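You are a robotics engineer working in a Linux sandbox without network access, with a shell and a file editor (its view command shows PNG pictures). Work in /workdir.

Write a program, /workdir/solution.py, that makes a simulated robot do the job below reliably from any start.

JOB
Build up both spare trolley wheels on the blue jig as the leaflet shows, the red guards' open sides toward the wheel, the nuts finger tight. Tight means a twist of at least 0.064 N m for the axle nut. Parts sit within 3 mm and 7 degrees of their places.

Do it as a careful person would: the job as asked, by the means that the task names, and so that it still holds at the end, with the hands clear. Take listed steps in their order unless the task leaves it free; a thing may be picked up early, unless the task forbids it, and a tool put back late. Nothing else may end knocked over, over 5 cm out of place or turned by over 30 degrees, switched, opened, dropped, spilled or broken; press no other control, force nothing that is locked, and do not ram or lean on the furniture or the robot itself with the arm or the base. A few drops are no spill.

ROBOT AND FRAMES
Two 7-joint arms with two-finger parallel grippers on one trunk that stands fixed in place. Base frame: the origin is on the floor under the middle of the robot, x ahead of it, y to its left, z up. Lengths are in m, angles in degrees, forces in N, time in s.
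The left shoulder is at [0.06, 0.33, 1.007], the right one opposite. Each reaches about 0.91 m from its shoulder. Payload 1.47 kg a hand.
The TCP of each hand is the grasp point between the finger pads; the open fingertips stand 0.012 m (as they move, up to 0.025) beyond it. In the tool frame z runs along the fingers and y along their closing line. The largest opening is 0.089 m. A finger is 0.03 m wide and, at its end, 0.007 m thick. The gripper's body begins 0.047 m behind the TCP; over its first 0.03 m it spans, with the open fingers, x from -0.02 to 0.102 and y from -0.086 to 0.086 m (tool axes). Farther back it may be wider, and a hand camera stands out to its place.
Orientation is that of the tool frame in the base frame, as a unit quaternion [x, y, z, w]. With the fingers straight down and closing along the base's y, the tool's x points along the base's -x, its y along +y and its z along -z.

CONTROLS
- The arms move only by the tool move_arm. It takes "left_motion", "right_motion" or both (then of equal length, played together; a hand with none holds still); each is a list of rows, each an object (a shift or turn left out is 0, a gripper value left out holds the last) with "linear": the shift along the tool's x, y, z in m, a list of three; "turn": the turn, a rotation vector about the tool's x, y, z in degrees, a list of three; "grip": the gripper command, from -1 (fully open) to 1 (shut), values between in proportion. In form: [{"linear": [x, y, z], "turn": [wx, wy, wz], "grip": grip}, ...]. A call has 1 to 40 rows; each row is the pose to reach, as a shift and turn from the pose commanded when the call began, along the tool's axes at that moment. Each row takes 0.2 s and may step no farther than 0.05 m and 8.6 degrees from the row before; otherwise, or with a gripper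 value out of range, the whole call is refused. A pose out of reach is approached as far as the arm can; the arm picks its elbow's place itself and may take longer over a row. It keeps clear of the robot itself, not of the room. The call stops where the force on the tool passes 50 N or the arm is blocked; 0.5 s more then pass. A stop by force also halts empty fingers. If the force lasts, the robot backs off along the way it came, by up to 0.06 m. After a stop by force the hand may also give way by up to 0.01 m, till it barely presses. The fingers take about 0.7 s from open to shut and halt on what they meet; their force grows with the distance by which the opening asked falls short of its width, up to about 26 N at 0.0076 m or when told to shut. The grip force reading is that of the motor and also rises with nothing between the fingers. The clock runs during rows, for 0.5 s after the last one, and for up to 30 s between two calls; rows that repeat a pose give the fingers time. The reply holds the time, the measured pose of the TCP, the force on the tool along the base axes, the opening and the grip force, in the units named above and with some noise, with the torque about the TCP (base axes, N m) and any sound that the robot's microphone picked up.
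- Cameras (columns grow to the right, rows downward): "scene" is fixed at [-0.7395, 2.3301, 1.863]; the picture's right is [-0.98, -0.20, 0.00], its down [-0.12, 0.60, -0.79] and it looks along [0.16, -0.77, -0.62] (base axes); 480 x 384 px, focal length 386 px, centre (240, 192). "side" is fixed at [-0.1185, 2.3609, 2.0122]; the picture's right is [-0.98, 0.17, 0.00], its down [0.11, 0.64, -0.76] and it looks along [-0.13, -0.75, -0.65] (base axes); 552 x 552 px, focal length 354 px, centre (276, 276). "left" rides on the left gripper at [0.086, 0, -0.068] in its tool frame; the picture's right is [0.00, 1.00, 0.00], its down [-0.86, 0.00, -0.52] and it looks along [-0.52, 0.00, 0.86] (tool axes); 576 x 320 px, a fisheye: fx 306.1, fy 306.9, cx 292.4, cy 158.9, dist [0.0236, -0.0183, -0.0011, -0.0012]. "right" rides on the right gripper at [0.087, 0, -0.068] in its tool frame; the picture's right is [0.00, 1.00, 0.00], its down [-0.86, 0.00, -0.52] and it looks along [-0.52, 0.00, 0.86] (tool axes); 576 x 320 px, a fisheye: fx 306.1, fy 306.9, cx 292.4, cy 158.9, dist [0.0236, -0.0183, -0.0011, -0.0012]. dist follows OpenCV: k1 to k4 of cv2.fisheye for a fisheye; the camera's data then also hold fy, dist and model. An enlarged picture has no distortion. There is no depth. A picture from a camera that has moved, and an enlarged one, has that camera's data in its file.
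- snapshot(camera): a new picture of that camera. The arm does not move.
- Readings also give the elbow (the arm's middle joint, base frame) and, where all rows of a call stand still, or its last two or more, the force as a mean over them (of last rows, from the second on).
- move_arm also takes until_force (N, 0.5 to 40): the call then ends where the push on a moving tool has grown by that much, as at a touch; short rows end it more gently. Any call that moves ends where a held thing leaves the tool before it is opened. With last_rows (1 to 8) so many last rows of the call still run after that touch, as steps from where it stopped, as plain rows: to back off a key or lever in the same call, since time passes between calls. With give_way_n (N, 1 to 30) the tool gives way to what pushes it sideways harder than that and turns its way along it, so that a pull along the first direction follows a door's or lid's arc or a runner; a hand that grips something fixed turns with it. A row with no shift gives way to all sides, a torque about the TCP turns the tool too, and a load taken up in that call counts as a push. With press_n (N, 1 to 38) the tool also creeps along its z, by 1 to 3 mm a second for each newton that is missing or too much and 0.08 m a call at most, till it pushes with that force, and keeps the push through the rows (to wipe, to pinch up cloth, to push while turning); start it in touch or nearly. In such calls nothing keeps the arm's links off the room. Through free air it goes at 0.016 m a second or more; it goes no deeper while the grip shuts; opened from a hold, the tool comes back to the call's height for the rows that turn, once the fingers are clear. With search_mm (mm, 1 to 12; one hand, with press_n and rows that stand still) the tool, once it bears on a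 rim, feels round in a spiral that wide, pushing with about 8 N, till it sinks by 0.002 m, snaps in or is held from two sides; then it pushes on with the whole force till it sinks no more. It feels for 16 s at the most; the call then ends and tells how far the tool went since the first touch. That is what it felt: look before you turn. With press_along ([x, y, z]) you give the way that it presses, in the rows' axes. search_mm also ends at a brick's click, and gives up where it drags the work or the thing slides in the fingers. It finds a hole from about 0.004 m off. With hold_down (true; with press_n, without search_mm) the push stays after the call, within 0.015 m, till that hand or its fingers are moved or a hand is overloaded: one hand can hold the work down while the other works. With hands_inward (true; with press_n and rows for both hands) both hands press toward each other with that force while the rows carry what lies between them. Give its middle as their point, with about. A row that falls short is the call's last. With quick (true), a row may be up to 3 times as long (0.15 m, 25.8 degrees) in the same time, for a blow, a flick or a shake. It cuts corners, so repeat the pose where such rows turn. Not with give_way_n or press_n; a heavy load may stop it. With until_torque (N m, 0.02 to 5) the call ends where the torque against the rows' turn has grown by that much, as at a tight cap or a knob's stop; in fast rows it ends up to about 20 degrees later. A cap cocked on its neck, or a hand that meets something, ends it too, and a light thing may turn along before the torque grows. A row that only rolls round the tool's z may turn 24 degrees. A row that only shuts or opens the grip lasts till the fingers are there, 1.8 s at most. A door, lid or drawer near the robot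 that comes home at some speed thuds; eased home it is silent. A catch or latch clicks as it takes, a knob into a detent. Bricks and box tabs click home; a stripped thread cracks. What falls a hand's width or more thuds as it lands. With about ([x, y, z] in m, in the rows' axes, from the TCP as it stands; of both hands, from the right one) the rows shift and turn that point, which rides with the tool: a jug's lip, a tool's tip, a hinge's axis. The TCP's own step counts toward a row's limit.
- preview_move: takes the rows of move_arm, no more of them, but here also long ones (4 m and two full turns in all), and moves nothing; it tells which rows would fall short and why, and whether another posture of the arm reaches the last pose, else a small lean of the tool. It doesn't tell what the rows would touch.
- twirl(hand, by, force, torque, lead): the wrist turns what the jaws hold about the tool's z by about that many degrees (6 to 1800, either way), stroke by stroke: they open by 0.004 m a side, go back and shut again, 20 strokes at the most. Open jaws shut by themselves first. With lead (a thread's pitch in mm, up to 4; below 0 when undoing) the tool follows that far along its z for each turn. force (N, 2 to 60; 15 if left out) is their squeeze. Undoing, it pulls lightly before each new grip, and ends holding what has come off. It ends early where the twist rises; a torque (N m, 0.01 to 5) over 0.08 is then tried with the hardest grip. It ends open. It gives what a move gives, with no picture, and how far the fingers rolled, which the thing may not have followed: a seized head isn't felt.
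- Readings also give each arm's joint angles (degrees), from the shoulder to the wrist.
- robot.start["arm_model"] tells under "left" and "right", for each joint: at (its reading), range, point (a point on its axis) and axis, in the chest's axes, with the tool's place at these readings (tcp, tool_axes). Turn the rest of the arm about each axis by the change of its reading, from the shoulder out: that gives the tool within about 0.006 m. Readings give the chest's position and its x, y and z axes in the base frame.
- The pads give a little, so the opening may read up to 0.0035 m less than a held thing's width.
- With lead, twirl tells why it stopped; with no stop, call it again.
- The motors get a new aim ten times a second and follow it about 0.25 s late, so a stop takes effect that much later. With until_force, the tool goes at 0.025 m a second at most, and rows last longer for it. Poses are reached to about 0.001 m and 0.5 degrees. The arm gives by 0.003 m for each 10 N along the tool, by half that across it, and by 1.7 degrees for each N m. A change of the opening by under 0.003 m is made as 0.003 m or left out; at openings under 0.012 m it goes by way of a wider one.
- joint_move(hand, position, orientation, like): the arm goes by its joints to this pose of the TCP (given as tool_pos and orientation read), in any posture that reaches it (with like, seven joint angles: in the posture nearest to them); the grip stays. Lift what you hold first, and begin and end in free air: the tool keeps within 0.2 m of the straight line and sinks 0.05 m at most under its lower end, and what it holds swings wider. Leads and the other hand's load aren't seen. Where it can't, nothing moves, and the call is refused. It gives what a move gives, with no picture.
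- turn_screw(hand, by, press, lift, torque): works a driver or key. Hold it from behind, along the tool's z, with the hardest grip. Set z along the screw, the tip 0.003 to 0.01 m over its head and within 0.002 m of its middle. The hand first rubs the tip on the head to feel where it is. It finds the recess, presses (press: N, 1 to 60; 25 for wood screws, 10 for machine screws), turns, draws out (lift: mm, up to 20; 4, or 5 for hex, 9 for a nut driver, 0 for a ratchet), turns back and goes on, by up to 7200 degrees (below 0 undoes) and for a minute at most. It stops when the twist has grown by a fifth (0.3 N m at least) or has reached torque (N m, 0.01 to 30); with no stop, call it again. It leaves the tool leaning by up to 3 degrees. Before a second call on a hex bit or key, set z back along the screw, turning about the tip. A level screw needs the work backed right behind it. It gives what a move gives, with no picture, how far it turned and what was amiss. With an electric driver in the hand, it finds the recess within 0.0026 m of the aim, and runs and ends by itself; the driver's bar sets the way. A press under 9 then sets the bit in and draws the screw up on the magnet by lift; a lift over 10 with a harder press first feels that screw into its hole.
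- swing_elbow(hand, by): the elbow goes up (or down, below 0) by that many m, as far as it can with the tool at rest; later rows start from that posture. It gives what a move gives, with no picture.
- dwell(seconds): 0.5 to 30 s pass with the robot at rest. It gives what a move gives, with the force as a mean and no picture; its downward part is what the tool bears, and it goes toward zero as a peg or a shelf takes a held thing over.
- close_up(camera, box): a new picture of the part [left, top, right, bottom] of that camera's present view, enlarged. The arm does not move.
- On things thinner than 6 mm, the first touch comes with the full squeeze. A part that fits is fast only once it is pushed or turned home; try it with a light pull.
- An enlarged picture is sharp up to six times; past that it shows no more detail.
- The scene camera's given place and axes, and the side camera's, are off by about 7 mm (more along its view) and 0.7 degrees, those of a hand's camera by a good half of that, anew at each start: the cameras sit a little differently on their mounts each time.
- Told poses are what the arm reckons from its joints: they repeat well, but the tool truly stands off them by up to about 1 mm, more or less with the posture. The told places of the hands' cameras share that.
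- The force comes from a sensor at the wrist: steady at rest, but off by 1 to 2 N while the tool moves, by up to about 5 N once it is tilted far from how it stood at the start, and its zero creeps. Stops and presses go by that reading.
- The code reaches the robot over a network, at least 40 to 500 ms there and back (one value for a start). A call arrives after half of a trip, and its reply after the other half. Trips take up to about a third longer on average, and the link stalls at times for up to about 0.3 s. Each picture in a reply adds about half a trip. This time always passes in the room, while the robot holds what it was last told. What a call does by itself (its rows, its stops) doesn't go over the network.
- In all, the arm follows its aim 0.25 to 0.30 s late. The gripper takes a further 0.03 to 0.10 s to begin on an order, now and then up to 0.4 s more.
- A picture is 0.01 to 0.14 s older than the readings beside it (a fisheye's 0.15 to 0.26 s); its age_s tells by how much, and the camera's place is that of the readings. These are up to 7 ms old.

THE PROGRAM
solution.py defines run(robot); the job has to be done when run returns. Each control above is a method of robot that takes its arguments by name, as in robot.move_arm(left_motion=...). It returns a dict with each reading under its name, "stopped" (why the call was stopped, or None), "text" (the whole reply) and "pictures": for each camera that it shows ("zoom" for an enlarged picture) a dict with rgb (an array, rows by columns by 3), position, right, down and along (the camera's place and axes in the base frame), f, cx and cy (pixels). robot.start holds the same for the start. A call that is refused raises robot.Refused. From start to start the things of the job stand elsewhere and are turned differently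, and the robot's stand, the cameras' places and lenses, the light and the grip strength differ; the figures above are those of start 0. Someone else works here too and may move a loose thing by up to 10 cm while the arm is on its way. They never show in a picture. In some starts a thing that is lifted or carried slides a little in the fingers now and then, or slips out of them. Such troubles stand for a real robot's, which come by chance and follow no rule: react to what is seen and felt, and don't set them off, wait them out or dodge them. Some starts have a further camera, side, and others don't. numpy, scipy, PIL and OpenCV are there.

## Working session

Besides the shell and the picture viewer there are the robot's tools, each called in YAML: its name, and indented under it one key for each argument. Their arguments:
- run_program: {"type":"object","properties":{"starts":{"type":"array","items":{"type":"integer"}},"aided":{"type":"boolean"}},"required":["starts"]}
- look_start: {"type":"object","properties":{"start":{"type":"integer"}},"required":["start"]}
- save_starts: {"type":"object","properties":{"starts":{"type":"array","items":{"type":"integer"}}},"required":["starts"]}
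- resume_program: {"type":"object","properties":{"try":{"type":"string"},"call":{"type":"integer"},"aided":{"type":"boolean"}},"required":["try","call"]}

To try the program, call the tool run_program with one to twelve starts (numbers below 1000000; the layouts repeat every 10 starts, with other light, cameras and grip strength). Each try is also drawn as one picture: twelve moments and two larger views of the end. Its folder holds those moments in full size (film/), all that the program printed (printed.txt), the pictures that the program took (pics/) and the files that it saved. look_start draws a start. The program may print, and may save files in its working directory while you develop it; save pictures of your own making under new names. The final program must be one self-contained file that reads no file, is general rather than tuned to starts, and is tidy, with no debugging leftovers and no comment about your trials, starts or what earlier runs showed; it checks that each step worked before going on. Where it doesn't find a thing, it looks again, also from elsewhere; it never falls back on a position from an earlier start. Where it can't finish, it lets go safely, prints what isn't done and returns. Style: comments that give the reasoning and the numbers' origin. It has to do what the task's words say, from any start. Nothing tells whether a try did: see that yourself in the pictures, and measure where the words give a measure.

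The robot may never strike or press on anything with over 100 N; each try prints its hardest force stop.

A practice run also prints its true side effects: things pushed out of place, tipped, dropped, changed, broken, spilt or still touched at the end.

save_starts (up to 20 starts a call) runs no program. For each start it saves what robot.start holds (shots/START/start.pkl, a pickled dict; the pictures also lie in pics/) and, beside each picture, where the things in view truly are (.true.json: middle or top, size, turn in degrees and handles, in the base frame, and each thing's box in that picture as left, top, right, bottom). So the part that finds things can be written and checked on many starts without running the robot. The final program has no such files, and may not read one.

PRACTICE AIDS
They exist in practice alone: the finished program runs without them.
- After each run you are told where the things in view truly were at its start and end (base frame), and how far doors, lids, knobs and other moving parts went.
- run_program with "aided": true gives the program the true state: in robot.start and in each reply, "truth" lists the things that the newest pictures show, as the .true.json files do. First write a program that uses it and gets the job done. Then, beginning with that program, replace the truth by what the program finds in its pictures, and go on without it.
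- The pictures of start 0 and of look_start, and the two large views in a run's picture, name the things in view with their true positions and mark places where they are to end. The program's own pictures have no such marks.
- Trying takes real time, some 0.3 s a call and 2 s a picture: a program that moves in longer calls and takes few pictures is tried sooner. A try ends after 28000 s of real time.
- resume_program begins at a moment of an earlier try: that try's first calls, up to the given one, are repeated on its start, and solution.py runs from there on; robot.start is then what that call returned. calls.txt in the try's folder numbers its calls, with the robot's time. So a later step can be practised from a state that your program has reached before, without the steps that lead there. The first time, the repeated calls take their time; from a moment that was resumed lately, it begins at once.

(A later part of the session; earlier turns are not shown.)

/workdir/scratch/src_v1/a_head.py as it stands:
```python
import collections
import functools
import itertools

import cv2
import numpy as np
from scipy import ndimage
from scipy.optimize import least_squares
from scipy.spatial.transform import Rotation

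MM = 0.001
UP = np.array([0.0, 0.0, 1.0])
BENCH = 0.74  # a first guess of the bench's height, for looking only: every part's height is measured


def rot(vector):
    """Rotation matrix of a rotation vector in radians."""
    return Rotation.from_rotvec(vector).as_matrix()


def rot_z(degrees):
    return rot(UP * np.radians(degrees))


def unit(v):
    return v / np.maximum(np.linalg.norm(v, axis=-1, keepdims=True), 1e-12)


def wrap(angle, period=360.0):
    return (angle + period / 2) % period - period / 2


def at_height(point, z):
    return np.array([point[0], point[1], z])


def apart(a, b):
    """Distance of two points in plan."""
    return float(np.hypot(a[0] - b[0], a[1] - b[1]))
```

```bash
cd /workdir; cat src/a_head.py src/b_view.py
```

```text
import collections
import contextlib
import functools
import itertools

import cv2
import numpy as np
from scipy import ndimage, sparse
from scipy.optimize import least_squares
from scipy.sparse.csgraph import dijkstra
from scipy.spatial.transform import Rotation

MM = 0.001
UP = np.array([0.0, 0.0, 1.0])
BENCH = 0.74  # a first guess of the bench's height, for looking only: every part's height is measured


def rot(vector):
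    """Rotation matrix of a rotation vector in radians."""
    return Rotation.from_rotvec(vector).as_matrix()


def rot_z(degrees):
    return rot(UP * np.radians(degrees))


def unit(v):
    return v / np.maximum(np.linalg.norm(v, axis=-1, keepdims=True), 1e-12)


def wrap(angle, period=360.0):
    return (angle + period / 2) % period - period / 2


def alike(axes, other):
    """Whether two orientations are within 15 degrees of each other."""
    return np.trace(axes.T @ other) > 1 + 2 * np.cos(np.radians(15))


def at_height(point, z):
    return np.array([point[0], point[1], z])


def apart(a, b):
    """Distance in plan of two points, or of many from one."""
    return np.hypot(a[..., 0] - b[0], a[..., 1] - b[1])


def grid(x, y, z):
    return np.array(list(itertools.product(x, y, z)))


# ---------------------------------------------------------------- pictures

MAP_BORDER = 260  # pixels: the farthest that an outline is shifted over a picture
SURE, LIKELY = 0.45, 0.35  # a part that is there shows 50 to 95 % of its edges; clutter bears out some 30 %


class View:
    """A picture with its camera's place and axes (columns: right, down, along)."""

    def __init__(self, picture, place, axes, blind=(), blue=0.0):
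        self.rgb = picture["rgb"]
        self.focal = np.array([picture["f"], picture.get("fy", picture["f"])])
        self.centre = np.array([picture["cx"], picture["cy"]])
        self.dist = picture.get("dist")
        self.place, self.axes = place, axes
        self.blind = blind  # boxes (centre, axes, half sizes) that hide things: the fingers
        self.blue = blue  # how blue this camera shows the bench

    def _bend(self, angle):
        return 1 + sum(k * angle ** (2 * i + 2) for i, k in enumerate(self.dist))

    def project(self, points):
        q = (np.asarray(points) - self.place) @ self.axes
        if self.dist is None:
            return q[..., :2] / np.maximum(q[..., 2:], 1e-6) * self.focal + self.centre
        off_axis = np.maximum(np.hypot(q[..., 0], q[..., 1]), 1e-12)
        angle = np.minimum(np.arctan2(off_axis, q[..., 2]), 1.4)
        return q[..., :2] * (angle * self._bend(angle) / off_axis)[..., None] * self.focal + self.centre

    def rays(self, pixels):
        m = (np.asarray(pixels, float) - self.centre) / self.focal
        depth = np.ones(m.shape[:-1])
        if self.dist is not None:
            bent = angle = np.maximum(np.linalg.norm(m, axis=-1), 1e-9)
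            for _ in range(8):
                angle = bent / self._bend(angle)
            depth = bent / np.tan(angle)
        return unit(np.concatenate([m, depth[..., None]], -1)) @ self.axes.T

    def on_level(self, pixels, z):
        d = self.rays(pixels)
        return self.place + d * ((z - self.place[2]) / d[..., 2:])

    def shows(self, points, margin=3):
        """Which points lie in the picture and are not behind a finger."""
        uv = self.project(points)
        seen = ((uv > margin) & (uv < np.array(self.rgb.shape[1::-1]) - 1 - margin)).all(-1)
        for centre, axes, half in self.blind:
            eye, d = (self.place - centre) @ axes, (points - self.place) @ axes
            d = np.where(abs(d) < 1e-9, 1e-9, d)
            a, b = (-half - eye) / d, (half - eye) / d
            enter, leave = np.minimum(a, b).max(-1), np.maximum(a, b).min(-1)
            seen &= ~((enter < leave) & (enter < 1) & (leave > 0))
        return seen

    def scale_at(self, point):
        """Pixels to the metre."""
        return self.focal[0] / np.linalg.norm(point - self.place)

    def shrunk(self, point, scale):
        """The same view with no more than this scale at point: coarse guesses match coarse pictures."""
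        size = np.array(self.rgb.shape[1::-1])
        small = np.rint(size * min(1.0, scale / self.scale_at(point))).astype(int)
        (f, fy), (cx, cy) = self.focal * small / size, (self.centre + 0.5) * small / size - 0.5
        rgb = cv2.resize(self.rgb, small.tolist(), interpolation=cv2.INTER_AREA)
        return View(dict(rgb=rgb, f=f, fy=fy, cx=cx, cy=cy), self.place, self.axes, self.blind)

    def blue_over_red(self):
        tone = np.log(cv2.GaussianBlur(self.rgb, (0, 0), 1.2) + np.float32(8))
        return tone[..., 2] - tone[..., 0]

    def hue(self, points):
        """How much bluer than the bench these points look, whatever their shade: steel reads -0.2 to -0.4,
        the wooden boards -0.8, the guards' red -1 and brass less still."""
        return pick_pixels(self.blue_over_red, self.project(points))[..., 0] - self.blue

    def blurred_slopes(self, blur):
        """Colour gradients along columns and rows, in units of the picture's grain.

        The square root evens out the contrast of dark and bright parts."""
        tone = cv2.GaussianBlur(np.sqrt(self.rgb.astype(np.float32) + 4), (0, 0), blur)
        du, dv = (cv2.Sobel(tone, -1, a, 1 - a) / 8 for a in (1, 0))
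        grain = np.median(np.sqrt((du ** 2 + dv ** 2).sum(-1))) + 0.003
        return du / grain, dv / grain

    def slopes(self):
        return self.blurred_slopes(1.0)

    def edge_maps(self):
        """For each of 12 directions, how clearly an edge crosses it at each pixel (0 to 1)."""
        du, dv = self.blurred_slopes(1.5)
        uu, uv, vv = (du * du).sum(-1), (du * dv).sum(-1), (dv * dv).sum(-1)
        power = uu + vv + 1e-9
        weight = np.sqrt(power) / (np.sqrt(power) + 4.0)
        shares = [(uu * np.cos(a) ** 2 + uv * np.sin(2 * a) + vv * np.sin(a) ** 2) / power
                  for a in np.arange(12) * np.pi / 12]
        return [np.pad((weight * share ** 3).astype(np.float32), MAP_BORDER) for share in shares]


def pick_pixels(image, uv):
    """Interpolated picture values at an array of pixel places."""
    flat = uv.reshape(-1, 2)
    planes = np.moveaxis(np.atleast_3d(image), -1, 0)
    values = [ndimage.map_coordinates(p, flat.T[::-1], order=1, mode="nearest") for p in planes]
    return np.stack(values, -1).reshape(uv.shape[:-1] + (-1,))


# ---------------------------------------------------------------- edge models

def hex_radius(x, y):
    """Half the width across flats of the hexagon through (x, y); its flats face the x axis."""
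    return np.maximum(abs(x), abs(x) * 0.5 + abs(y) * np.sqrt(0.75))


class Shape:
    """A part as its edges, in mm about its own z axis, from its foot.

    Each body is a closed outline of (radius, height) corners.  A third entry "hex" makes that
    corner a hexagon of this half width across flats; "plain" marks a corner that shows no edge."""

    def __init__(self, *bodies, hues=(-0.55, -0.11)):
        self.hues = hues  # steel and grey plastic, unless told otherwise
        self.bodies = [[(c[0] * MM, c[1] * MM, c[2] if len(c) > 2 else "round") for c in b] for b in bodies]
        self.radius = max(c[0] for b in self.bodies for c in b)
        self.height = max(c[1] for b in self.bodies for c in b)
        self.size = max(2 * self.radius, self.height)
        self.six_sided = any(c[2] == "hex" for b in self.bodies for c in b)
        across = np.linspace(-1, 1, 14) * self.radius
        box = grid(across, across, np.linspace(0.04, 0.96, 9) * self.height)
        self.filling = box[self.contains(box)]
        self.hull = np.array([rot_z(angle) @ [self.radius, 0, z] for z in (0, self.height) for angle in range(0, 360, 15)])
        cut = grid([0], np.linspace(0, 1.2 * self.radius, 120), np.linspace(0, 0.999 * self.height, 120)).reshape(120, 120, 3)
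        self.profile = cut[:, 0, 1], np.where(self.contains(cut), cut[..., 2], -1).max(1)  # its top by the radius

    def contains(self, p):
        radii = {False: np.hypot(p[..., 0], p[..., 1]), True: hex_radius(p[..., 0], p[..., 1])}
        z, solid = p[..., 2], False
        for body in self.bodies:
            odd = np.zeros(z.shape, bool)  # crossings of the outline on the way outward
            for (r0, z0, k0), (r1, z1, k1) in zip(body, body[1:] + body[:1]):
                if z0 != z1:
                    wall = r0 + (z - z0) * (r1 - r0) / (z1 - z0)
                    odd ^= ((z0 > z) != (z1 > z)) & (radii[k0 == k1 == "hex"] < wall)
            solid = solid | odd
        return solid

    def edges(self, eye, pitch):
        """Points and directions, every pitch or so, of the edges in sight from eye."""
        runs = []

        def line(a, b):
            n = int(np.linalg.norm(b - a) / pitch) + 1
            runs.append((a + (b - a) * ((np.arange(n) + 0.5) / n)[:, None], np.tile(unit(b - a), (n, 1))))

        def around(r, z, angle):
            return np.stack([r * np.cos(angle), r * np.sin(angle), np.full_like(angle, z)], -1)

        corners = np.radians(np.arange(30.0, 391.0, 60.0))
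        for body in self.bodies:
            for (r, z, kind), (r1, z1, kind1) in zip(body, body[1:] + body[:1]):
                if kind == "hex":
                    ring = around(r / np.sqrt(0.75), z, corners)
                    for a, b in zip(ring, ring[1:]):
                        line(a, b)
                        if kind1 == "hex" and z1 != z:
                            line(a, at_height(a, z1))
                elif kind == "round" and r > 0:
                    angle = np.linspace(0, 2 * np.pi, int(2 * np.pi * r / pitch) + 6, endpoint=False)
                    runs.append((around(r, z, angle), around(1.0, 0.0, angle + np.pi / 2)))
                if "hex" not in (kind, kind1) and r == r1 > 0 and z1 > z and np.hypot(*eye[:2]) > r:
                    grazing = np.arctan2(eye[1], eye[0]) + np.arccos(r / np.hypot(*eye[:2])) * np.array([-1, 1])
                    for a in around(r, z, grazing):
                        line(a, at_height(a, z1))
        points, tangents = (np.concatenate(x) for x in zip(*runs))
        steps = np.geomspace(0.2 * MM, 2 * self.radius + self.height, 40)
        hidden = self.contains(points[:, None] + unit(eye - points)[:, None] * steps[:, None]).any(1)
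        return points[~hidden], tangents[~hidden]


def outline(view, shape, place, axes, gap=5.0):
    """The shape's edges that the view shows, gap pixels apart: own points and picture normals."""
    points, tangents = shape.edges((view.place - place) @ axes, gap / view.scale_at(place))
    keep = view.shows(points @ axes.T + place)
    points, tangents = points[keep], tangents[keep]
    along = unit(view.project((points + 1e-5 * tangents) @ axes.T + place) - view.project(points @ axes.T + place))
    return points, along[:, ::-1] * [1, -1]


def shares(normals):
    """Weights that sum to one and give each direction of edge the same say: two long lines alone, as
    along a board, don't make a bolt."""
    weights = 1 / (((normals @ normals.T) ** 8).mean(1) + 0.1)
    return weights / weights.sum()


def score_map(view, guess, reach):
    """How well the outline of a guess lies on edges when it is shifted by whole pixels, up to reach (m)."""
    points, normals = outline(view, guess.shape, guess.place, guess.axes)
    span, maps = min(int(reach * view.scale_at(guess.place)) + 2, MAP_BORDER), view.edge_maps
    score = np.zeros((2 * span + 1, 2 * span + 1), np.float32)
    uv = np.rint(view.project(guess.carry(points))).astype(int) + MAP_BORDER - span
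    ways = np.rint(np.arctan2(normals[:, 1], normals[:, 0]) / np.pi * len(maps)).astype(int) % len(maps)
    for (u, v), way, share in zip(uv, ways, shares(normals).tolist() if len(uv) else ()):
        score += share * maps[way][v:v + len(score), u:u + len(score)]
    return score * min(len(uv) / 24, 1)


def slide_over(view, guess, reach):
    """Shift a guess sideways by up to reach (m); the best score and the guess moved there."""
    score = score_map(view, guess, reach)
    shift = np.array(np.unravel_index(score.argmax(), score.shape))[::-1] - len(score) // 2
    return score.max(), guess.moved(view.on_level(view.project(guess.middle) + shift, guess.middle[2]) - guess.middle)


def nearest_edges(view, uv, normals, span):
    """The picture's edge within span pixels along each normal: its offset and clearness (0 to 1)."""
    t = np.arange(-span - 0.5, span + 0.51, 0.5)
    du, dv = (pick_pixels(g, uv[:, None] + normals[:, None] * t[:, None]) for g in view.slopes)
    nu, nv = normals[:, None, :1], normals[:, None, 1:]
    across, along = np.linalg.norm(du * nu + dv * nv, axis=-1), np.linalg.norm(dv * nu - du * nv, axis=-1)
    mid = across[:, 1:-1]
    peak = (mid >= across[:, :-2]) & (mid > across[:, 2:]) & (along[:, 1:-1] < 0.5 * mid)
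    clear = peak * mid ** 2 / (mid ** 2 + 4.0 ** 2)
    rows, k = np.arange(len(uv)), (clear * np.exp(-(t[1:-1] / span) ** 2)).argmax(1)
    a, b, c = (across[rows, k + i] for i in range(3))
    return t[k + 1] + 0.25 * np.clip((a - c) / np.minimum(a - 2 * b + c, -1e-9), -2, 2), clear[rows, k]


class Fit:
    """Where a shape is: its foot and its axes, and the share and number of its edge points that were seen."""

    def __init__(self, shape, place, axes=np.eye(3), support=0.0, evidence=0.0):
        self.shape, self.place, self.axes, self.support, self.evidence = shape, place, axes, support, evidence

    @property
    def yaw(self):
        return float(np.degrees(np.arctan2(self.axes[1, 0], self.axes[0, 0])))

    @property
    def tilt(self):
        return float(np.degrees(np.arccos(np.clip(self.axes[2, 2], -1, 1))))

    @property
    def middle(self):
        return self.place + self.axes[:, 2] * self.shape.height / 2

    @property
    def top(self):
        return self.place + self.axes[:, 2] * self.shape.height

    def carry(self, points):
        """Points given in the shape's own frame, in the base frame."""
        return points @ self.axes.T + self.place

    def contains(self, points):
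        return self.shape.contains((points - self.place) @ self.axes)

    @property
    def hull(self):
        return self.carry(self.shape.hull)

    def roof(self, points, margin):
        """The height of its top under each point; with a margin, or tilted, it counts as a larger cylinder."""
        off = apart(points, self.middle)
        if margin or self.tilt > 3:
            return np.where(off < apart(self.hull, self.middle).max() + margin, self.hull[:, 2].max(), 0)
        return self.place[2] + np.interp(off, *self.shape.profile)

    def has_its_colour(self, view):
        """Polished steel mirrors the bench at its sides, so a fifth of the part's outline has to do."""
        hue, (least, most) = view.hue(self.carry(self.shape.filling)), self.shape.hues
        return np.mean((least < hue) & (hue < most)) > 0.2

    def moved(self, shift=0.0, turn=np.eye(3)):
        """The same shifted, and turned about its middle."""
        return self.out_of(self.middle - turn @ self.middle + shift, turn)

    def out_of(self, place, axes):
        """From the frame with this place and axes to the base frame."""
        return Fit(self.shape, place + axes @ self.place, axes @ self.axes, self.support, self.evidence)

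    def into(self, place, axes):
        return self.out_of(-axes.T @ place, axes.T)


def refine(views, guess, slack, start=None):
    """Draw a shape's edges onto those of the pictures, beginning at the place start.

    The result is held to the guess within the slack: sideways and in height (m), and in tilt (degrees)."""
    shape, tilt = guess.shape, np.radians(slack[2])
    slack = np.array([slack[0], slack[0], slack[1], tilt, tilt, float(shape.six_sided)]) + 1e-9
    x = np.r_[np.zeros(3) if start is None else start - guess.place, np.zeros(3)]

    def pose(x):
        return guess.place + x[:3], guess.axes @ rot(x[3:])

    def pixels(view, points, x):
        place, axes = pose(x)
        return view.project(points @ axes.T + place)

    for span in (4, 3, 2, 2):
        slopes, offsets, clears, says = [], [], [], []
        for view in views:
            points, normals = outline(view, shape, *pose(x), gap=3.0)
            if len(points):
                uv = pixels(view, points, x)
                offset, clear = nearest_edges(view, uv, normals, span)
                slopes.append(np.stack([((pixels(view, points, x + d) - uv) * normals).sum(1) / 1e-6
                                        for d in np.eye(6) * 1e-6], 1))
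                offsets.append(offset)
                clears.append(clear)
                says.append(shares(normals) * len(points))
        if sum(map(len, offsets)) < 12:
            return Fit(shape, guess.place, guess.axes)
        slope, offset, clear = np.concatenate(slopes), np.concatenate(offsets), np.concatenate(clears)
        miss = np.zeros_like(offset)
        for _ in range(6):
            # Errors of neighbouring points go together, so all of them count as some 30 of half a pixel.
            weight = clear / (1 + (miss / (0.3 * span)) ** 2) ** 2 * 120 / len(offset)
            step = np.linalg.solve((slope.T * weight) @ slope + np.diag(slack ** -2.0),
                                   slope.T @ (weight * offset) - x / slack ** 2)
            miss = offset - slope @ step
        x, borne_out = x + step, clear * (abs(miss) < 1.0)
    return Fit(shape, *pose(x), float(np.mean(borne_out * np.concatenate(says))), borne_out.sum())


def locate(view, guesses, reach, slack):
    """Find a shape in one picture within reach (m) of one of these guesses; the three likeliest are refined."""
    trials = sorted((slide_over(view, guess, reach) + (guess,) for guess in guesses), key=lambda trial: -trial[0])
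    fits = [refine([view], guess, slack, slide_over(view, shifted, min(reach, 2 * MM))[1].place)
            for score, shifted, guess in trials[:3] if score > 0.2]
    return max(fits, key=lambda fit: fit.support, default=Fit(guesses[0].shape, guesses[0].place, guesses[0].axes))


def crossing(views, points):
    """Where two views' lines of sight, each through its point, cross; and by how much they miss each other."""
    rays = [unit(point - view.place) for point, view in zip(points, views)]
    lengths = np.linalg.lstsq(np.transpose([rays[0], -rays[1]]), views[1].place - views[0].place, rcond=None)[0]
    first, second = (view.place + ray * length for view, ray, length in zip(views, rays, lengths))
    return (first + second) / 2, np.linalg.norm(first - second)


def variants(fit, rises=(0,), spins=(0,), along=UP):
    """Guesses round a fit: raised by so many mm (moving in the direction along), and spun by so many degrees."""
    return [fit.moved(along / along[2] * rise * MM, rot(fit.axes[:, 2] * np.radians(spin)))
            for rise in rises for spin in (spins if fit.shape.six_sided else (0,))]


def attitudes(fit, most, step, spins=(0,)):
    """Guesses round a fit: tilted to all sides by up to most degrees, step apart, and spun."""
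    tilts = [rot(fit.axes @ rot_z(side)[:, 1] * np.radians(tilt)) for tilt in range(0, most + 1, step)
             for side in np.linspace(0, 360, int(360 * np.sin(np.radians(tilt)) / step) + 1, endpoint=False)]
    return [spun.moved(turn=tilt) for spun in variants(fit, spins=spins) for tilt in tilts]


def match_pair(views, guesses, reach, rise):
    """Shift each guess by up to reach sideways and rise in height till it suits both views; best first.

    Each good place in the first picture is a line of sight, which is followed through the second."""
    matches = []
    for guess in guesses:
        first, second = (score_map(view, guess, reach + rise / 2) for view in views)
        peaks = np.argwhere((first == cv2.dilate(first, np.ones((7, 7)))) & (first > 0.15))
        peaks = peaks[np.argsort(-first[tuple(peaks.T)])[:8]]
        spots = views[0].on_level(views[0].project(guess.middle) + peaks[:, None, ::-1] - len(first) // 2,
                                  guess.middle[2] + np.linspace(-rise, rise, 33)[:, None])
        u, v = np.rint(views[1].project(spots) - views[1].project(guess.middle)).astype(int).T + len(second) // 2
        scores = first[tuple(peaks.T)] * cv2.dilate(second, np.ones((3, 3)))[v.clip(0, len(second) - 1),
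                                                                             u.clip(0, len(second) - 1)]
        matches += [(line.max(), guess, places[line.argmax()]) for line, places in zip(scores.T, spots)]
    return (guess.moved(middle - guess.middle) for _, guess, middle in sorted(matches, key=lambda match: -match[0]))


def settle_pair(views, rough):
    """The exact pose near a rough one.  Its support is that of the single views, which a joint fit
    would understate: the cameras' places disagree by a pixel or two."""
    size, fits = rough.shape.size, []
    small = [view.shrunk(rough.middle, 70 / size) for view in views]
    large = [view.shrunk(rough.middle, 160 / size) for view in views]
    guesses = attitudes(rough, 18, 6, range(0, 60, 15))
    for guess in itertools.islice(match_pair(small, guesses, 0.002 + size / 15, 0.003 + size / 15), 4):
        fit = refine(large, refine(small, guess, (0.003, 0.005, 8)), (0.002, 0.003, 6))
        fit.support = np.mean([refine([view], fit, (0.0005, 0.0005, 0)).support for view in large])
        fits.append(fit)
    return max(fits, key=lambda fit: fit.support, default=rough)
```

```bash
cd /workdir; cat src/c_shapes.py src/d_arm.py
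```

```text
# ---------------------------------------------------------------- the parts
# Sizes in mm, measured in enlarged pictures from several sides (M8 bolt, 608 bearing).

def turned_over(body, height):
    return [(c[0], height - c[1]) + tuple(c[2:]) for c in reversed(body)]


_GUARD = [(4.2, 0.6), (4.8, 0), (25, 0), (26, 1), (26, 9), (23.75, 9), (23.75, 2), (7, 2), (7, 3), (4.8, 3),
          (4.2, 2.4)]
_WHEEL_TOP = [(45, 19.5), (42, 24, "plain"), (35, 24), (32, 24), (32, 15), (14.5, 15), (14.5, 24), (12.15, 24),
              (11.2, 23), (11.2, 17), (7.3, 17), (6.5, 16.2)]
_TIP = [(4, 39.9), (3, 42.2), (0, 42.2)]
RED, BRASS = (-np.inf, -0.6), (-np.inf, -1.0)

BOLT = Shape([(0, 0), (6.5, 0, "hex"), (6.5, 4.9, "hex"), (0, 4.9)], [(0, 4.9), (4, 4.9, "plain"), (4, 28)] + _TIP)
BOLT_END = Shape([(0, 35.5), (4, 35.5, "plain")] + _TIP)
GUARD_UP = Shape(_GUARD, hues=RED)
GUARD_DOWN = Shape(turned_over(_GUARD, 9), hues=RED)
BEARING = Shape([(4.2, 0, "plain"), (11, 0, "plain"), (11, 6.5), (10.5, 7), (9.9, 7), (9.4, 6.5), (6.2, 6.5),
                 (5.7, 7), (4.7, 7), (4.2, 6.5)])
SPACER = Shape([(4.2, 0, "plain"), (6.2, 0.3), (6.2, 9.5), (5.7, 10), (4.7, 10), (4.2, 9.4)], hues=BRASS)
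NUT = Shape([(4.25, 0, "plain"), (6.5, 0, "hex"), (6.5, 6.4, "hex"), (4.25, 6.4)])
WHEEL = Shape([(6.5, 0, "plain"), (42, 0, "plain"), (45, 4.5)] + _WHEEL_TOP)
SOCKET = Shape([(0, 0), (15.93, 0, "plain"), (15.93, 9.5), (15.43, 10), (6.7, 10, "hex"), (6.7, 5, "plain"), (0, 5)])
PARTS = WHEEL, GUARD_UP, GUARD_DOWN, BEARING, BOLT, SPACER, NUT


@functools.lru_cache
def peg_for(shape):
    """A board's peg: a shoulder a little narrower than its part, and a pin."""
    shoulder = min(0.85 * shape.radius / MM, 20)
    return Shape([(0, 0), (shoulder, 0), (shoulder, 8), (3, 8), (3, 14), (0, 14)])


@functools.lru_cache
def bolt_stencil(yaw):
    """Weights, on a 0.5 mm grid, that compare the grey stripe of a lying bolt with the 4 mm round it.

    The stripe is 8.4 mm wide at the head, 5.8 mm along the shank and 4.2 mm along the thread."""
    along, across, _ = (grid(*[np.arange(-26, 26.1, 0.5)] * 2, [0]) @ rot_z(yaw)).T
    outside = np.maximum(abs(across) - np.interp(along, [-16.2, -16, 6.9, 7.1], [4.2, 2.9, 2.9, 2.1]), abs(along) - 21)
    stripe = np.clip(0.5 - 2 * outside, 0, 1)
    halo = (outside < 4) - stripe
    return (stripe / stripe.sum() - halo / halo.sum()).reshape(105, 105).astype(np.float32)


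def lying_bolt(view, spot, reach):
    """The best match for a bolt that lies at spot's height within reach of it.

    Its sides mirror the bench and show no edges; its top mirrors the room, as a grey stripe."""
    steps = np.arange(-reach - 0.026, reach + 0.026, 0.5 * MM)
    points = spot + grid(steps, steps, [0]).reshape(len(steps), -1, 3)
    hue = view.hue(points)
    hue -= np.maximum(ndimage.grey_closing(hue, 24), 0)  # the jig, and the bench in the shade, are bluer
    grey = np.where(view.shows(points), np.interp(hue, [-0.65, -0.45, -0.19, -0.06], [0, 1, 1, 0]), 0.5)
    scores = np.array([cv2.filter2D(np.float32(grey), -1, bolt_stencil(yaw))[52:-52, 52:-52] for yaw in range(0, 360, 4)])
    k, row, column = np.unravel_index(scores.argmax(), scores.shape)
    fit = Fit(BOLT, points[row + 52, column + 52] - UP * BOLT.height / 2, evidence=np.inf)
    fit.support = scores.max() - 0.1  # a bolt scores some 0.8, and the rim of a large grey thing up to 0.5
    # It rests on a flat of its head and on its tip, which is 4 degrees lower.
    return fit.moved(turn=rot_z(4 * k) @ rot([0, np.radians(94), 0]))


def lying_bolt_pair(views, spot, reach):
    """The same from two views, at the height where their lines of sight cross."""
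    fits = [lying_bolt(view, spot, reach) for view in views]
    place, miss = crossing(views, [fit.middle for fit in fits])
    # Across the bolt they cross 1.5 mm over its axis; along it they follow its head's upper flat, 7 mm over.
    over = 0.0015 + 0.0055 * (fits[0].axes[:, 2] @ unit(views[1].place - views[0].place)) ** 2
    fit = fits[0].moved(place - UP * over - fits[0].middle)
    fit.support = min(fit.support for fit in fits) * (miss < 0.004 and alike(fits[0].axes, fits[1].axes))
    return fit

# ---------------------------------------------------------------- the arms

CRUISE = BENCH + 0.11  # with the TCP this high the fingers pass 20 mm over a bolt in the jig


class Trouble(Exception):
    """A step did not go as planned."""


class Fatal(Trouble):
    """Trying again would not help."""


class Slipped(Trouble):
    """The held part is gone from the fingers."""


def hand_axes(heading, lean):
    """Fingers down, their tips leaning by lean toward heading; the camera is on that side.

    So the wrist is in the middle of its range, and a leaning hand has its camera on top."""
    return rot_z(heading) @ rot([0, -np.radians(lean), 0]) @ np.diag([1.0, -1.0, -1.0])


def forward(axes):
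    """The level direction from the hand's fingers to its camera."""
    return unit(np.array([-axes[1, 1], axes[0, 1], 0.0]))


def way_out(axes):
    """The steepest direction along the finger pads: the hand comes and goes that way."""
    return unit(UP - axes[:, 1] * axes[2, 1])


def finger_length(opening):
    """How far the fingertips stand beyond the TCP: they swing on 55 mm links (fitted to touches)."""
    return np.sqrt(0.055 ** 2 - (opening / 2 - 0.009) ** 2) - 0.0298


def finger_corner(opening):
    """The fingertips' rear corner in the tool frame (they are 30 mm wide): a leaning hand's lowest point."""
    return np.array([-0.015, 0.0, finger_length(opening)])


def grip_for(opening):
    return float(np.clip(1 - (opening + 0.0008) / 0.045, -1, 1))


@functools.lru_cache
def hand_points(opening):
    """Points on the hand's outside in the tool frame, read off pictures of one hand taken by the other.

    The fingers are given 0.7 mm all round for the errors of sight and of the arm."""
    pad, tip, wide = opening / 2, finger_length(opening) + 0.0007, np.linspace(-1, 1, 11)
    knuckle = np.linspace([0, pad + 0.018, tip - 0.042], [0, 0.052 + 0.39 * opening, -0.042], 6)
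    half = np.vstack([grid(0.0157 * wide, pad + np.array([-0.0007, 0.0035, 0.0077]), tip - np.arange(0, 0.04, 0.004)),
                      grid([-0.008, 0, 0.008], [pad + 0.013], tip - np.arange(0.012, 0.04, 0.005)),
                      knuckle + [0.007, 0, 0], knuckle - [0.007, 0, 0],
                      grid(0.027 * wide, np.linspace(0, 0.05, 7), [-0.037]),  # body
                      grid([-0.036, 0.036], [0, 0.025, 0.05], [-0.08, -0.11, -0.14, -0.17]),
                      grid([-0.059], [0, 0.01, 0.02], [-0.074, -0.087, -0.1, -0.113]),  # box on its back
                      grid([0.07, 0.09, 0.107], [0, 0.015], [-0.062, -0.08, -0.098])])  # camera
    return np.vstack([half, half * [1, -1, 1]])


class Arm:
    """One arm with its camera.  It keeps track of the commanded pose, which rows start from."""

    def __init__(self, robot, side):
        self.robot, self.side, self.reply = robot, side, robot.start
        self.outward = 1 if side == "left" else -1  # the sign of y on this arm's side
        self.chest, self.model = np.array(robot.start["chest position"]), robot.start["arm_model"][side]
        self.shoulder = self.chest + self.model["point"][0]
        self.wall = 0.0  # the y of the wall on the right, as far as the map has shown it yet
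        self.lens = robot.start["pictures"][side]
        place, axes = self.told_camera(self.lens)
        self.mount = self.axes.T @ (place - self.place), self.axes.T @ axes
        self.mount_error = np.zeros(6)  # shift and turn of the true camera, in the told one's axes
        self.blue = 0.0
        self.at_rest = False
        self.restart_aim()

    def read(self, name):
        return np.array(self.reply[f"{self.side}_{name}"])

    @property
    def place(self):
        return self.read("tool_pos")

    @property
    def axes(self):
        return Rotation.from_quat(self.read("orientation")).as_matrix()

    @property
    def opening(self):
        return float(self.read("opening"))

    def heading_to(self, point):
        return float(np.degrees(np.arctan2(point[1] - self.shoulder[1], point[0] - self.shoulder[0])))

    def heading_of(self, place, axes, turned=None):
        """The hand's heading, counted so that it stays within the wrist's range: near that of the arm + turned."""
        ahead, middle = forward(axes), self.heading_to(place) + (45 * self.outward if turned is None else turned)
        return middle + wrap(np.degrees(np.arctan2(ahead[1], ahead[0])) - middle)

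    def awkwardness(self, place, axes):
        """A cost, roughly in degrees of lean; infinite where the camera or the hand's back would be lower than
        the fingers.  Turning inward swings the elbow out, toward the wall, so that goes less far."""
        lean = np.degrees(np.arctan2(axes[:, 2] @ forward(axes), -axes[2, 2]))
        aside = np.degrees(np.arcsin(min(abs(axes[2, 1]), 1.0)))
        turn = (self.heading_of(place, axes) - self.heading_to(place)) * self.outward
        if aside > 25 or not -41 < lean < 63 or not -60 <= turn <= 150:
            return np.inf
        return max(lean, -2 * lean) + 2 * aside + 0.1 * abs(turn) + 0.3 * max(turn - 60, 0)

    def wrist(self, place, axes):
        """The wrist's middle: by arm_model 0.247 m behind the TCP and 0.076 m off the tool's axis."""
        behind = place - 0.247 * axes[:, 2]
        inward = self.shoulder - behind
        return behind + 0.076 * unit(inward - axes[:, 2] * (inward @ axes[:, 2]))

    def spare_reach(self, place, axes):
        """How far the elbow is from straight; upper arm and forearm span 0.649 m."""
        return 0.649 - np.linalg.norm(self.wrist(place, axes) - self.shoulder)

    def least_lean(self, point):
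        """The lean that the hand needs to have its TCP at point."""
        return next((lean for lean in range(3, 60)
                     if self.spare_reach(point, hand_axes(self.heading_to(point), lean)) > 0.008), 60)

    def posture(self, joints):
        """By arm_model, at these joint angles: the TCP, the tool's axes, the elbow and the Jacobian."""
        turn, shift, points, hinges = np.eye(3), self.chest, [], []
        for point, hinge, angle in zip(self.model["point"], unit(np.array(self.model["axis"])), joints - self.model["at"]):
            points.append(turn @ point + shift)
            hinges.append(turn @ hinge)
            turn = turn @ rot(hinge * np.radians(angle))
            shift = points[-1] - turn @ point
        tcp = turn @ self.model["tcp"] + shift
        jacobian = np.hstack([np.cross(hinges, tcp - points), hinges]).T
        return tcp, turn @ np.transpose(self.model["tool_axes"]), points[3], jacobian

    def follow(self, joints, poses):
        """The joint angles at each of these poses: the arm's readings show that it changes them the least it can."""
        for place, axes in poses:
            for _ in range(3):
                tcp, now, _, jacobian = self.posture(joints)
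                miss = np.r_[place - tcp, Rotation.from_matrix(axes @ now.T).as_rotvec()]
                joints = joints + np.degrees(jacobian.T @ np.linalg.solve(jacobian @ jacobian.T + 1e-4 * np.eye(6), miss))
            yield joints

    # -- moving

    def tuck_elbow(self, poses):
        """Swing the elbow first, if along these poses it would come near the wall.

        The forearm touches the wall when the elbow is 0.145 m from it.  In steps of 20 degrees of the
        joints, the tool stays within some 3 mm."""
        def room(joints):
            return min(self.posture(later)[2][1] for later in self.follow(joints, poses)) - wall

        steps, wall = [self.read("joint angles")], min(self.wall, self.shoulder[1] - 0.17)  # the robot stands clear
        while room(steps[-1]) < 0.157 and len(steps) < 8:
            idle = np.linalg.svd(self.posture(steps[-1])[3])[2][-1]  # the change of the joints that moves no tool
            swung = max((next(self.follow(steps[-1] + swing * idle, [(self.aim, self.aim_axes)])) for swing in (-20, 20)),
                        key=room)
            if room(swung) < room(steps[-1]) + MM:
                break
            steps.append(swung)
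        if room(steps[-1]) < 0.145:
            raise Trouble("the elbow would meet the wall")
        for joints in steps[1:]:
            self.joint_move(self.aim, self.aim_axes, joints)
        if len(steps) > 1: print('RES tuck', len(steps) - 1, self.robot.n)  # DEV

    def joint_move(self, place, axes, like):
        try:
            self.reply = self.robot.joint_move(hand=self.side, position=place.tolist(), like=list(map(float, like)),
                                               orientation=Rotation.from_matrix(axes).as_quat().tolist())
        except self.robot.Refused as refusal:
            raise Trouble(f"the {self.side} arm can't take that posture") from refusal
        self.aim, self.aim_axes = place, axes
        self.mind_stop()

    def mind_stop(self, expected=False):
        """Whether the last call was stopped; raises unless that was by a touch that was asked for."""
        stop = self.reply["stopped"] or ""
        if stop or np.linalg.norm(self.place - self.aim) > 3 * MM:
            self.restart_aim()
        if "left the tool" in stop:
            raise Slipped("it slipped out of the fingers")
        if stop and not expected:
            raise Trouble(f"the {self.side} arm met something")
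        return bool(stop)

    def restart_aim(self):
        self.aim, self.aim_axes, self.aim_count = self.place, self.axes, 1

    def take(self, reply):
        self.reply = reply
        self.restart_aim()
        return reply

    def play(self, poses, grip=None, **options):
        """Run through poses, a row each; True if a touch that was asked for ended it."""
        self.at_rest = False
        for first in range(0, len(poses), 40):
            part = poses[first:first + 40]
            rows = [{"linear": (self.aim_axes.T @ (place - self.aim)).tolist(),
                     "turn": Rotation.from_matrix(self.aim_axes.T @ axes).as_rotvec(degrees=True).tolist(),
                     **({} if grip is None else {"grip": grip})} for place, axes in part]
            self.reply = self.robot.move_arm(**{self.side + "_motion": rows}, **options)
            self.aim, self.aim_axes = part[-1]
            if self.mind_stop(expected=bool(options)):
                return True
            # Each pose is reached with a chance error of some 0.3 mm: average these out of the aim.
            self.aim_count = min(self.aim_count + 1, 6)
            self.aim = self.aim + (self.place - self.aim) / self.aim_count
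            turn = Rotation.from_matrix(self.axes @ self.aim_axes.T).as_rotvec()
            self.aim_axes = rot(turn / self.aim_count) @ self.aim_axes
        return False

    def turns_to(self, goal, goal_axes, count):
        """Axes in count steps from the present ones to those at a goal, the way round that the wrist can go."""
        turned = self.outward * self.read("joint angles")[6]
        swing = self.heading_of(goal, goal_axes) - self.heading_of(self.aim, self.aim_axes, turned)
        tilt = Rotation.from_matrix(rot_z(-swing) @ goal_axes @ self.aim_axes.T).as_rotvec()
        return [rot_z(swing * share) @ rot(tilt * share) @ self.aim_axes for share in np.linspace(0, 1, count + 1)]

    def go(self, *targets, step=0.03, rest=2, far=False, **options):
        """Straight lines through targets (place, axes); rest rows let the arm and its camera settle."""
        poses, (place, axes) = [], (self.aim, self.aim_axes)
        for goal, goal_axes in targets:
            turn = Rotation.from_matrix(goal_axes @ axes.T).as_rotvec()
            count = int(max(np.linalg.norm(goal - place) / step, np.degrees(np.linalg.norm(turn)) / 8)) + 1
            poses += [(place + (goal - place) * k / count, rot(turn * k / count) @ axes) for k in range(1, count + 1)]
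            place, axes = goal, goal_axes
        if far and self.side == "right":
            self.tuck_elbow(poses)
        return self.play(poses + poses[-1:] * rest, **options)

    def shift(self, by, **options):
        return self.go((self.aim + by, self.aim_axes), **options)

    def travel(self, place, axes, height=CRUISE, **options):
        """Up to height (of the TCP), across, and down to the pose."""
        way = np.linspace(at_height(self.aim, max(self.aim[2], height)), at_height(place, max(place[2], height)), 3)
        poses = list(zip(way, self.turns_to(place, axes, 2)))[int(self.aim[2] >= height):]
        self.go(*poses, *[(place, axes)] * int(place[2] < height), far=True, **options)
        if np.linalg.norm(self.place - place) > 5 * MM:
            raise Trouble(f"the {self.side} arm fell short")

    def lower(self, depth, force, step=1.2 * MM):
        """Straight down until a touch; True if there was one.  The arm goes on for 0.25 s after it, so
        at 6 mm/s and its stiffness of 3.3 N/mm the push grows by 5 N more at most."""
        return self.shift(-UP * depth, step=step, rest=0, until_force=force)

    def feel_in(self):
        """Feel round for the hole with a light push straight down."""
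        print('RES search')  # DEV
        self.play([(self.aim, self.aim_axes)] * 2, press_n=8, search_mm=3, press_along=(-UP @ self.aim_axes).tolist())
        self.restart_aim()
        return True

    def rise(self, height):
        if self.aim[2] < height - 2 * MM:
            self.go((at_height(self.aim, height), self.aim_axes), rest=0)

    def set_fingers(self, opening):
        self.play([(self.aim, self.aim_axes)] * 2, grip=grip_for(opening))

    def shut(self):
        self.play([(self.aim, self.aim_axes)] * 3, grip=1)

    def rest(self, first_move=False):
        """To the rest pose, high and to the arm's own side, in a posture with the elbow swung inward.

        That keeps the forearm off the wall; along rows the elbow wanders, so it is set anew here."""
        place, axes = at_height(self.shoulder + [0.5, 0, 0], 1.02), hand_axes(0, 0)
        if self.at_rest:
            return
        if not first_move:
            self.rise(CRUISE)
            with contextlib.suppress(Trouble):
                self.travel(place, axes, rest=0)
        self.joint_move(place, axes, np.array([-25, 5, 20, 110, 0, 70, -5]) * self.outward ** np.arange(1, 8))
        self.at_rest = True

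    # -- looking

    @staticmethod
    def told_camera(picture):
        u, _, v = np.linalg.svd(np.array([picture["right"], picture["down"], picture["along"]], float).T)
        return np.array(picture["position"], float), u @ v

    def finger_boxes(self):
        """The fingers as boxes, with 1 mm to spare: 7 mm thick at the end, 12 mm from 20 mm behind it."""
        boxes, tip = [], finger_length(self.opening)
        for sign, (back, thick) in itertools.product((-1, 1), ((0.0, 0.007), (0.02, 0.012))):
            middle = [0, sign * (self.opening + thick + MM) / 2, tip - back - 0.04]
            boxes.append((self.place + self.axes @ middle, self.axes, np.array([0.016, thick / 2 + MM, 0.041])))
        return boxes

    def view_of(self, picture, told=None):
        place, axes = told or self.told_camera(picture)
        shift, turn = self.mount_error[:3], rot(self.mount_error[3:])
        return View(picture, place + axes @ shift, axes @ turn, self.finger_boxes(), self.blue)

    def wide_view(self):
        return self.view_of(self.robot.snapshot(camera=self.side)["pictures"][self.side])

    def close_picture(self, point, radius):
        """An enlarged picture of what lies within radius of point; 96 px is the sixfold one."""
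        view = self.view_of(self.lens, (self.place + self.axes @ self.mount[0], self.axes @ self.mount[1]))
        size = np.array(view.rgb.shape[1::-1])
        half = int(np.clip(radius / np.linalg.norm(point - view.place) * view.focal[0], 48, size.min() / 2))
        u, v = np.clip(view.project(point), half, size - half).astype(int).tolist()
        return self.robot.close_up(camera=self.side, box=[u - half, v - half, u + half, v + half])["pictures"]["zoom"]

    def close_view(self, point, radius):
        return self.view_of(self.close_picture(point, radius))

    def feel_height(self, point, opening):
        """Touch a level surface at point with the fingers' corners, until two touches agree."""
        axes = hand_axes(self.heading_to(point), self.least_lean(point + UP * 0.025 + 0.015 * unit(point - self.shoulder)))
        self.go((point + UP * 0.02 - axes @ finger_corner(opening), axes), grip=grip_for(opening))
        heights = []
        while len(heights) < 5 and self.lower(0.042, 4):
            heights.append((self.place + self.axes @ finger_corner(self.opening))[2])
            self.shift(UP * 3 * MM, rest=1)
            if len(heights) > 1 and abs(heights[-1] - heights[-2]) < 0.4 * MM:
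                return np.mean(heights[-2:])
        raise Trouble("the jig could not be felt")

    def calibrate(self, socket):
        """Find how the camera really sits, and return the socket's true place.

        Shifted views of the socket give the camera's turn, turned views its offset from the tool's axis.
        No view can tell its offset along that axis, so a touch on the socket's top settles that."""
        heading, sights = self.heading_to(socket.place), []

        def misses(x, height):
            gaps = [(c + a @ (x[:3] + rot(x[3:6]) @ q) - x[6:], a @ unit(q)) for c, a, q in sights]
            # A fit is good to 0.15 mm across the line of sight, and a fifth as good along it.
            return np.concatenate([(gap - 0.8 * ray * (ray @ gap)) / (0.15 * MM) for gap, ray in gaps]
                                  + [x[:3] / 0.005, x[3:6] / 0.007, [(x[8] - height) / (0.1 * MM)]])

        def solve(height):
            x = least_squares(misses, np.r_[self.mount_error, socket.top], x_scale=MM, args=(height,)).x
            self.mount_error = x[:6]
            print('calib', (x * 1000).round(2), (misses(x, height)[:-7] * 0.15).round(2)) if len(sights) > 5 else 0  # DEV
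            return socket.moved(x[6:] - socket.top)

        for turn, back, aside, above in ((0, 40, 0, 140), (0, 55, 0, 55), (0, 35, 35, 50), (0, 35, -35, 50),
                                         (50, 30, 0, 50), (100, 30, 0, 50), (150, 30, 0, 50)):
            self.go((socket.top + rot_z(heading) @ [-back, aside, above] * MM,
                     hand_axes(heading + turn * self.outward, 0)), grip=-1)
            picture = self.close_picture(socket.top, 0.03)
            view = self.view_of(picture)
            rises = range(-6, 7, 2) if sights else range(-18, 19, 3)
            fit = locate(view, variants(socket, rises, along=socket.top - view.place), 0.016, (0.02, 0.02, 0))
            dbg(view, [fit], 'cal')  # DEV
            if fit.support > LIKELY:
                sights.append((*self.told_camera(picture), view.axes.T @ (fit.top - view.place)))
                socket = solve(fit.top[2])
        if len(sights) < 5:
            raise Trouble(f"the {self.side} camera could not be calibrated")
        self.go((self.aim, hand_axes(heading + 75 * self.outward, 0)), rest=0)
        return solve(self.feel_height(socket.top, 0.02))
```

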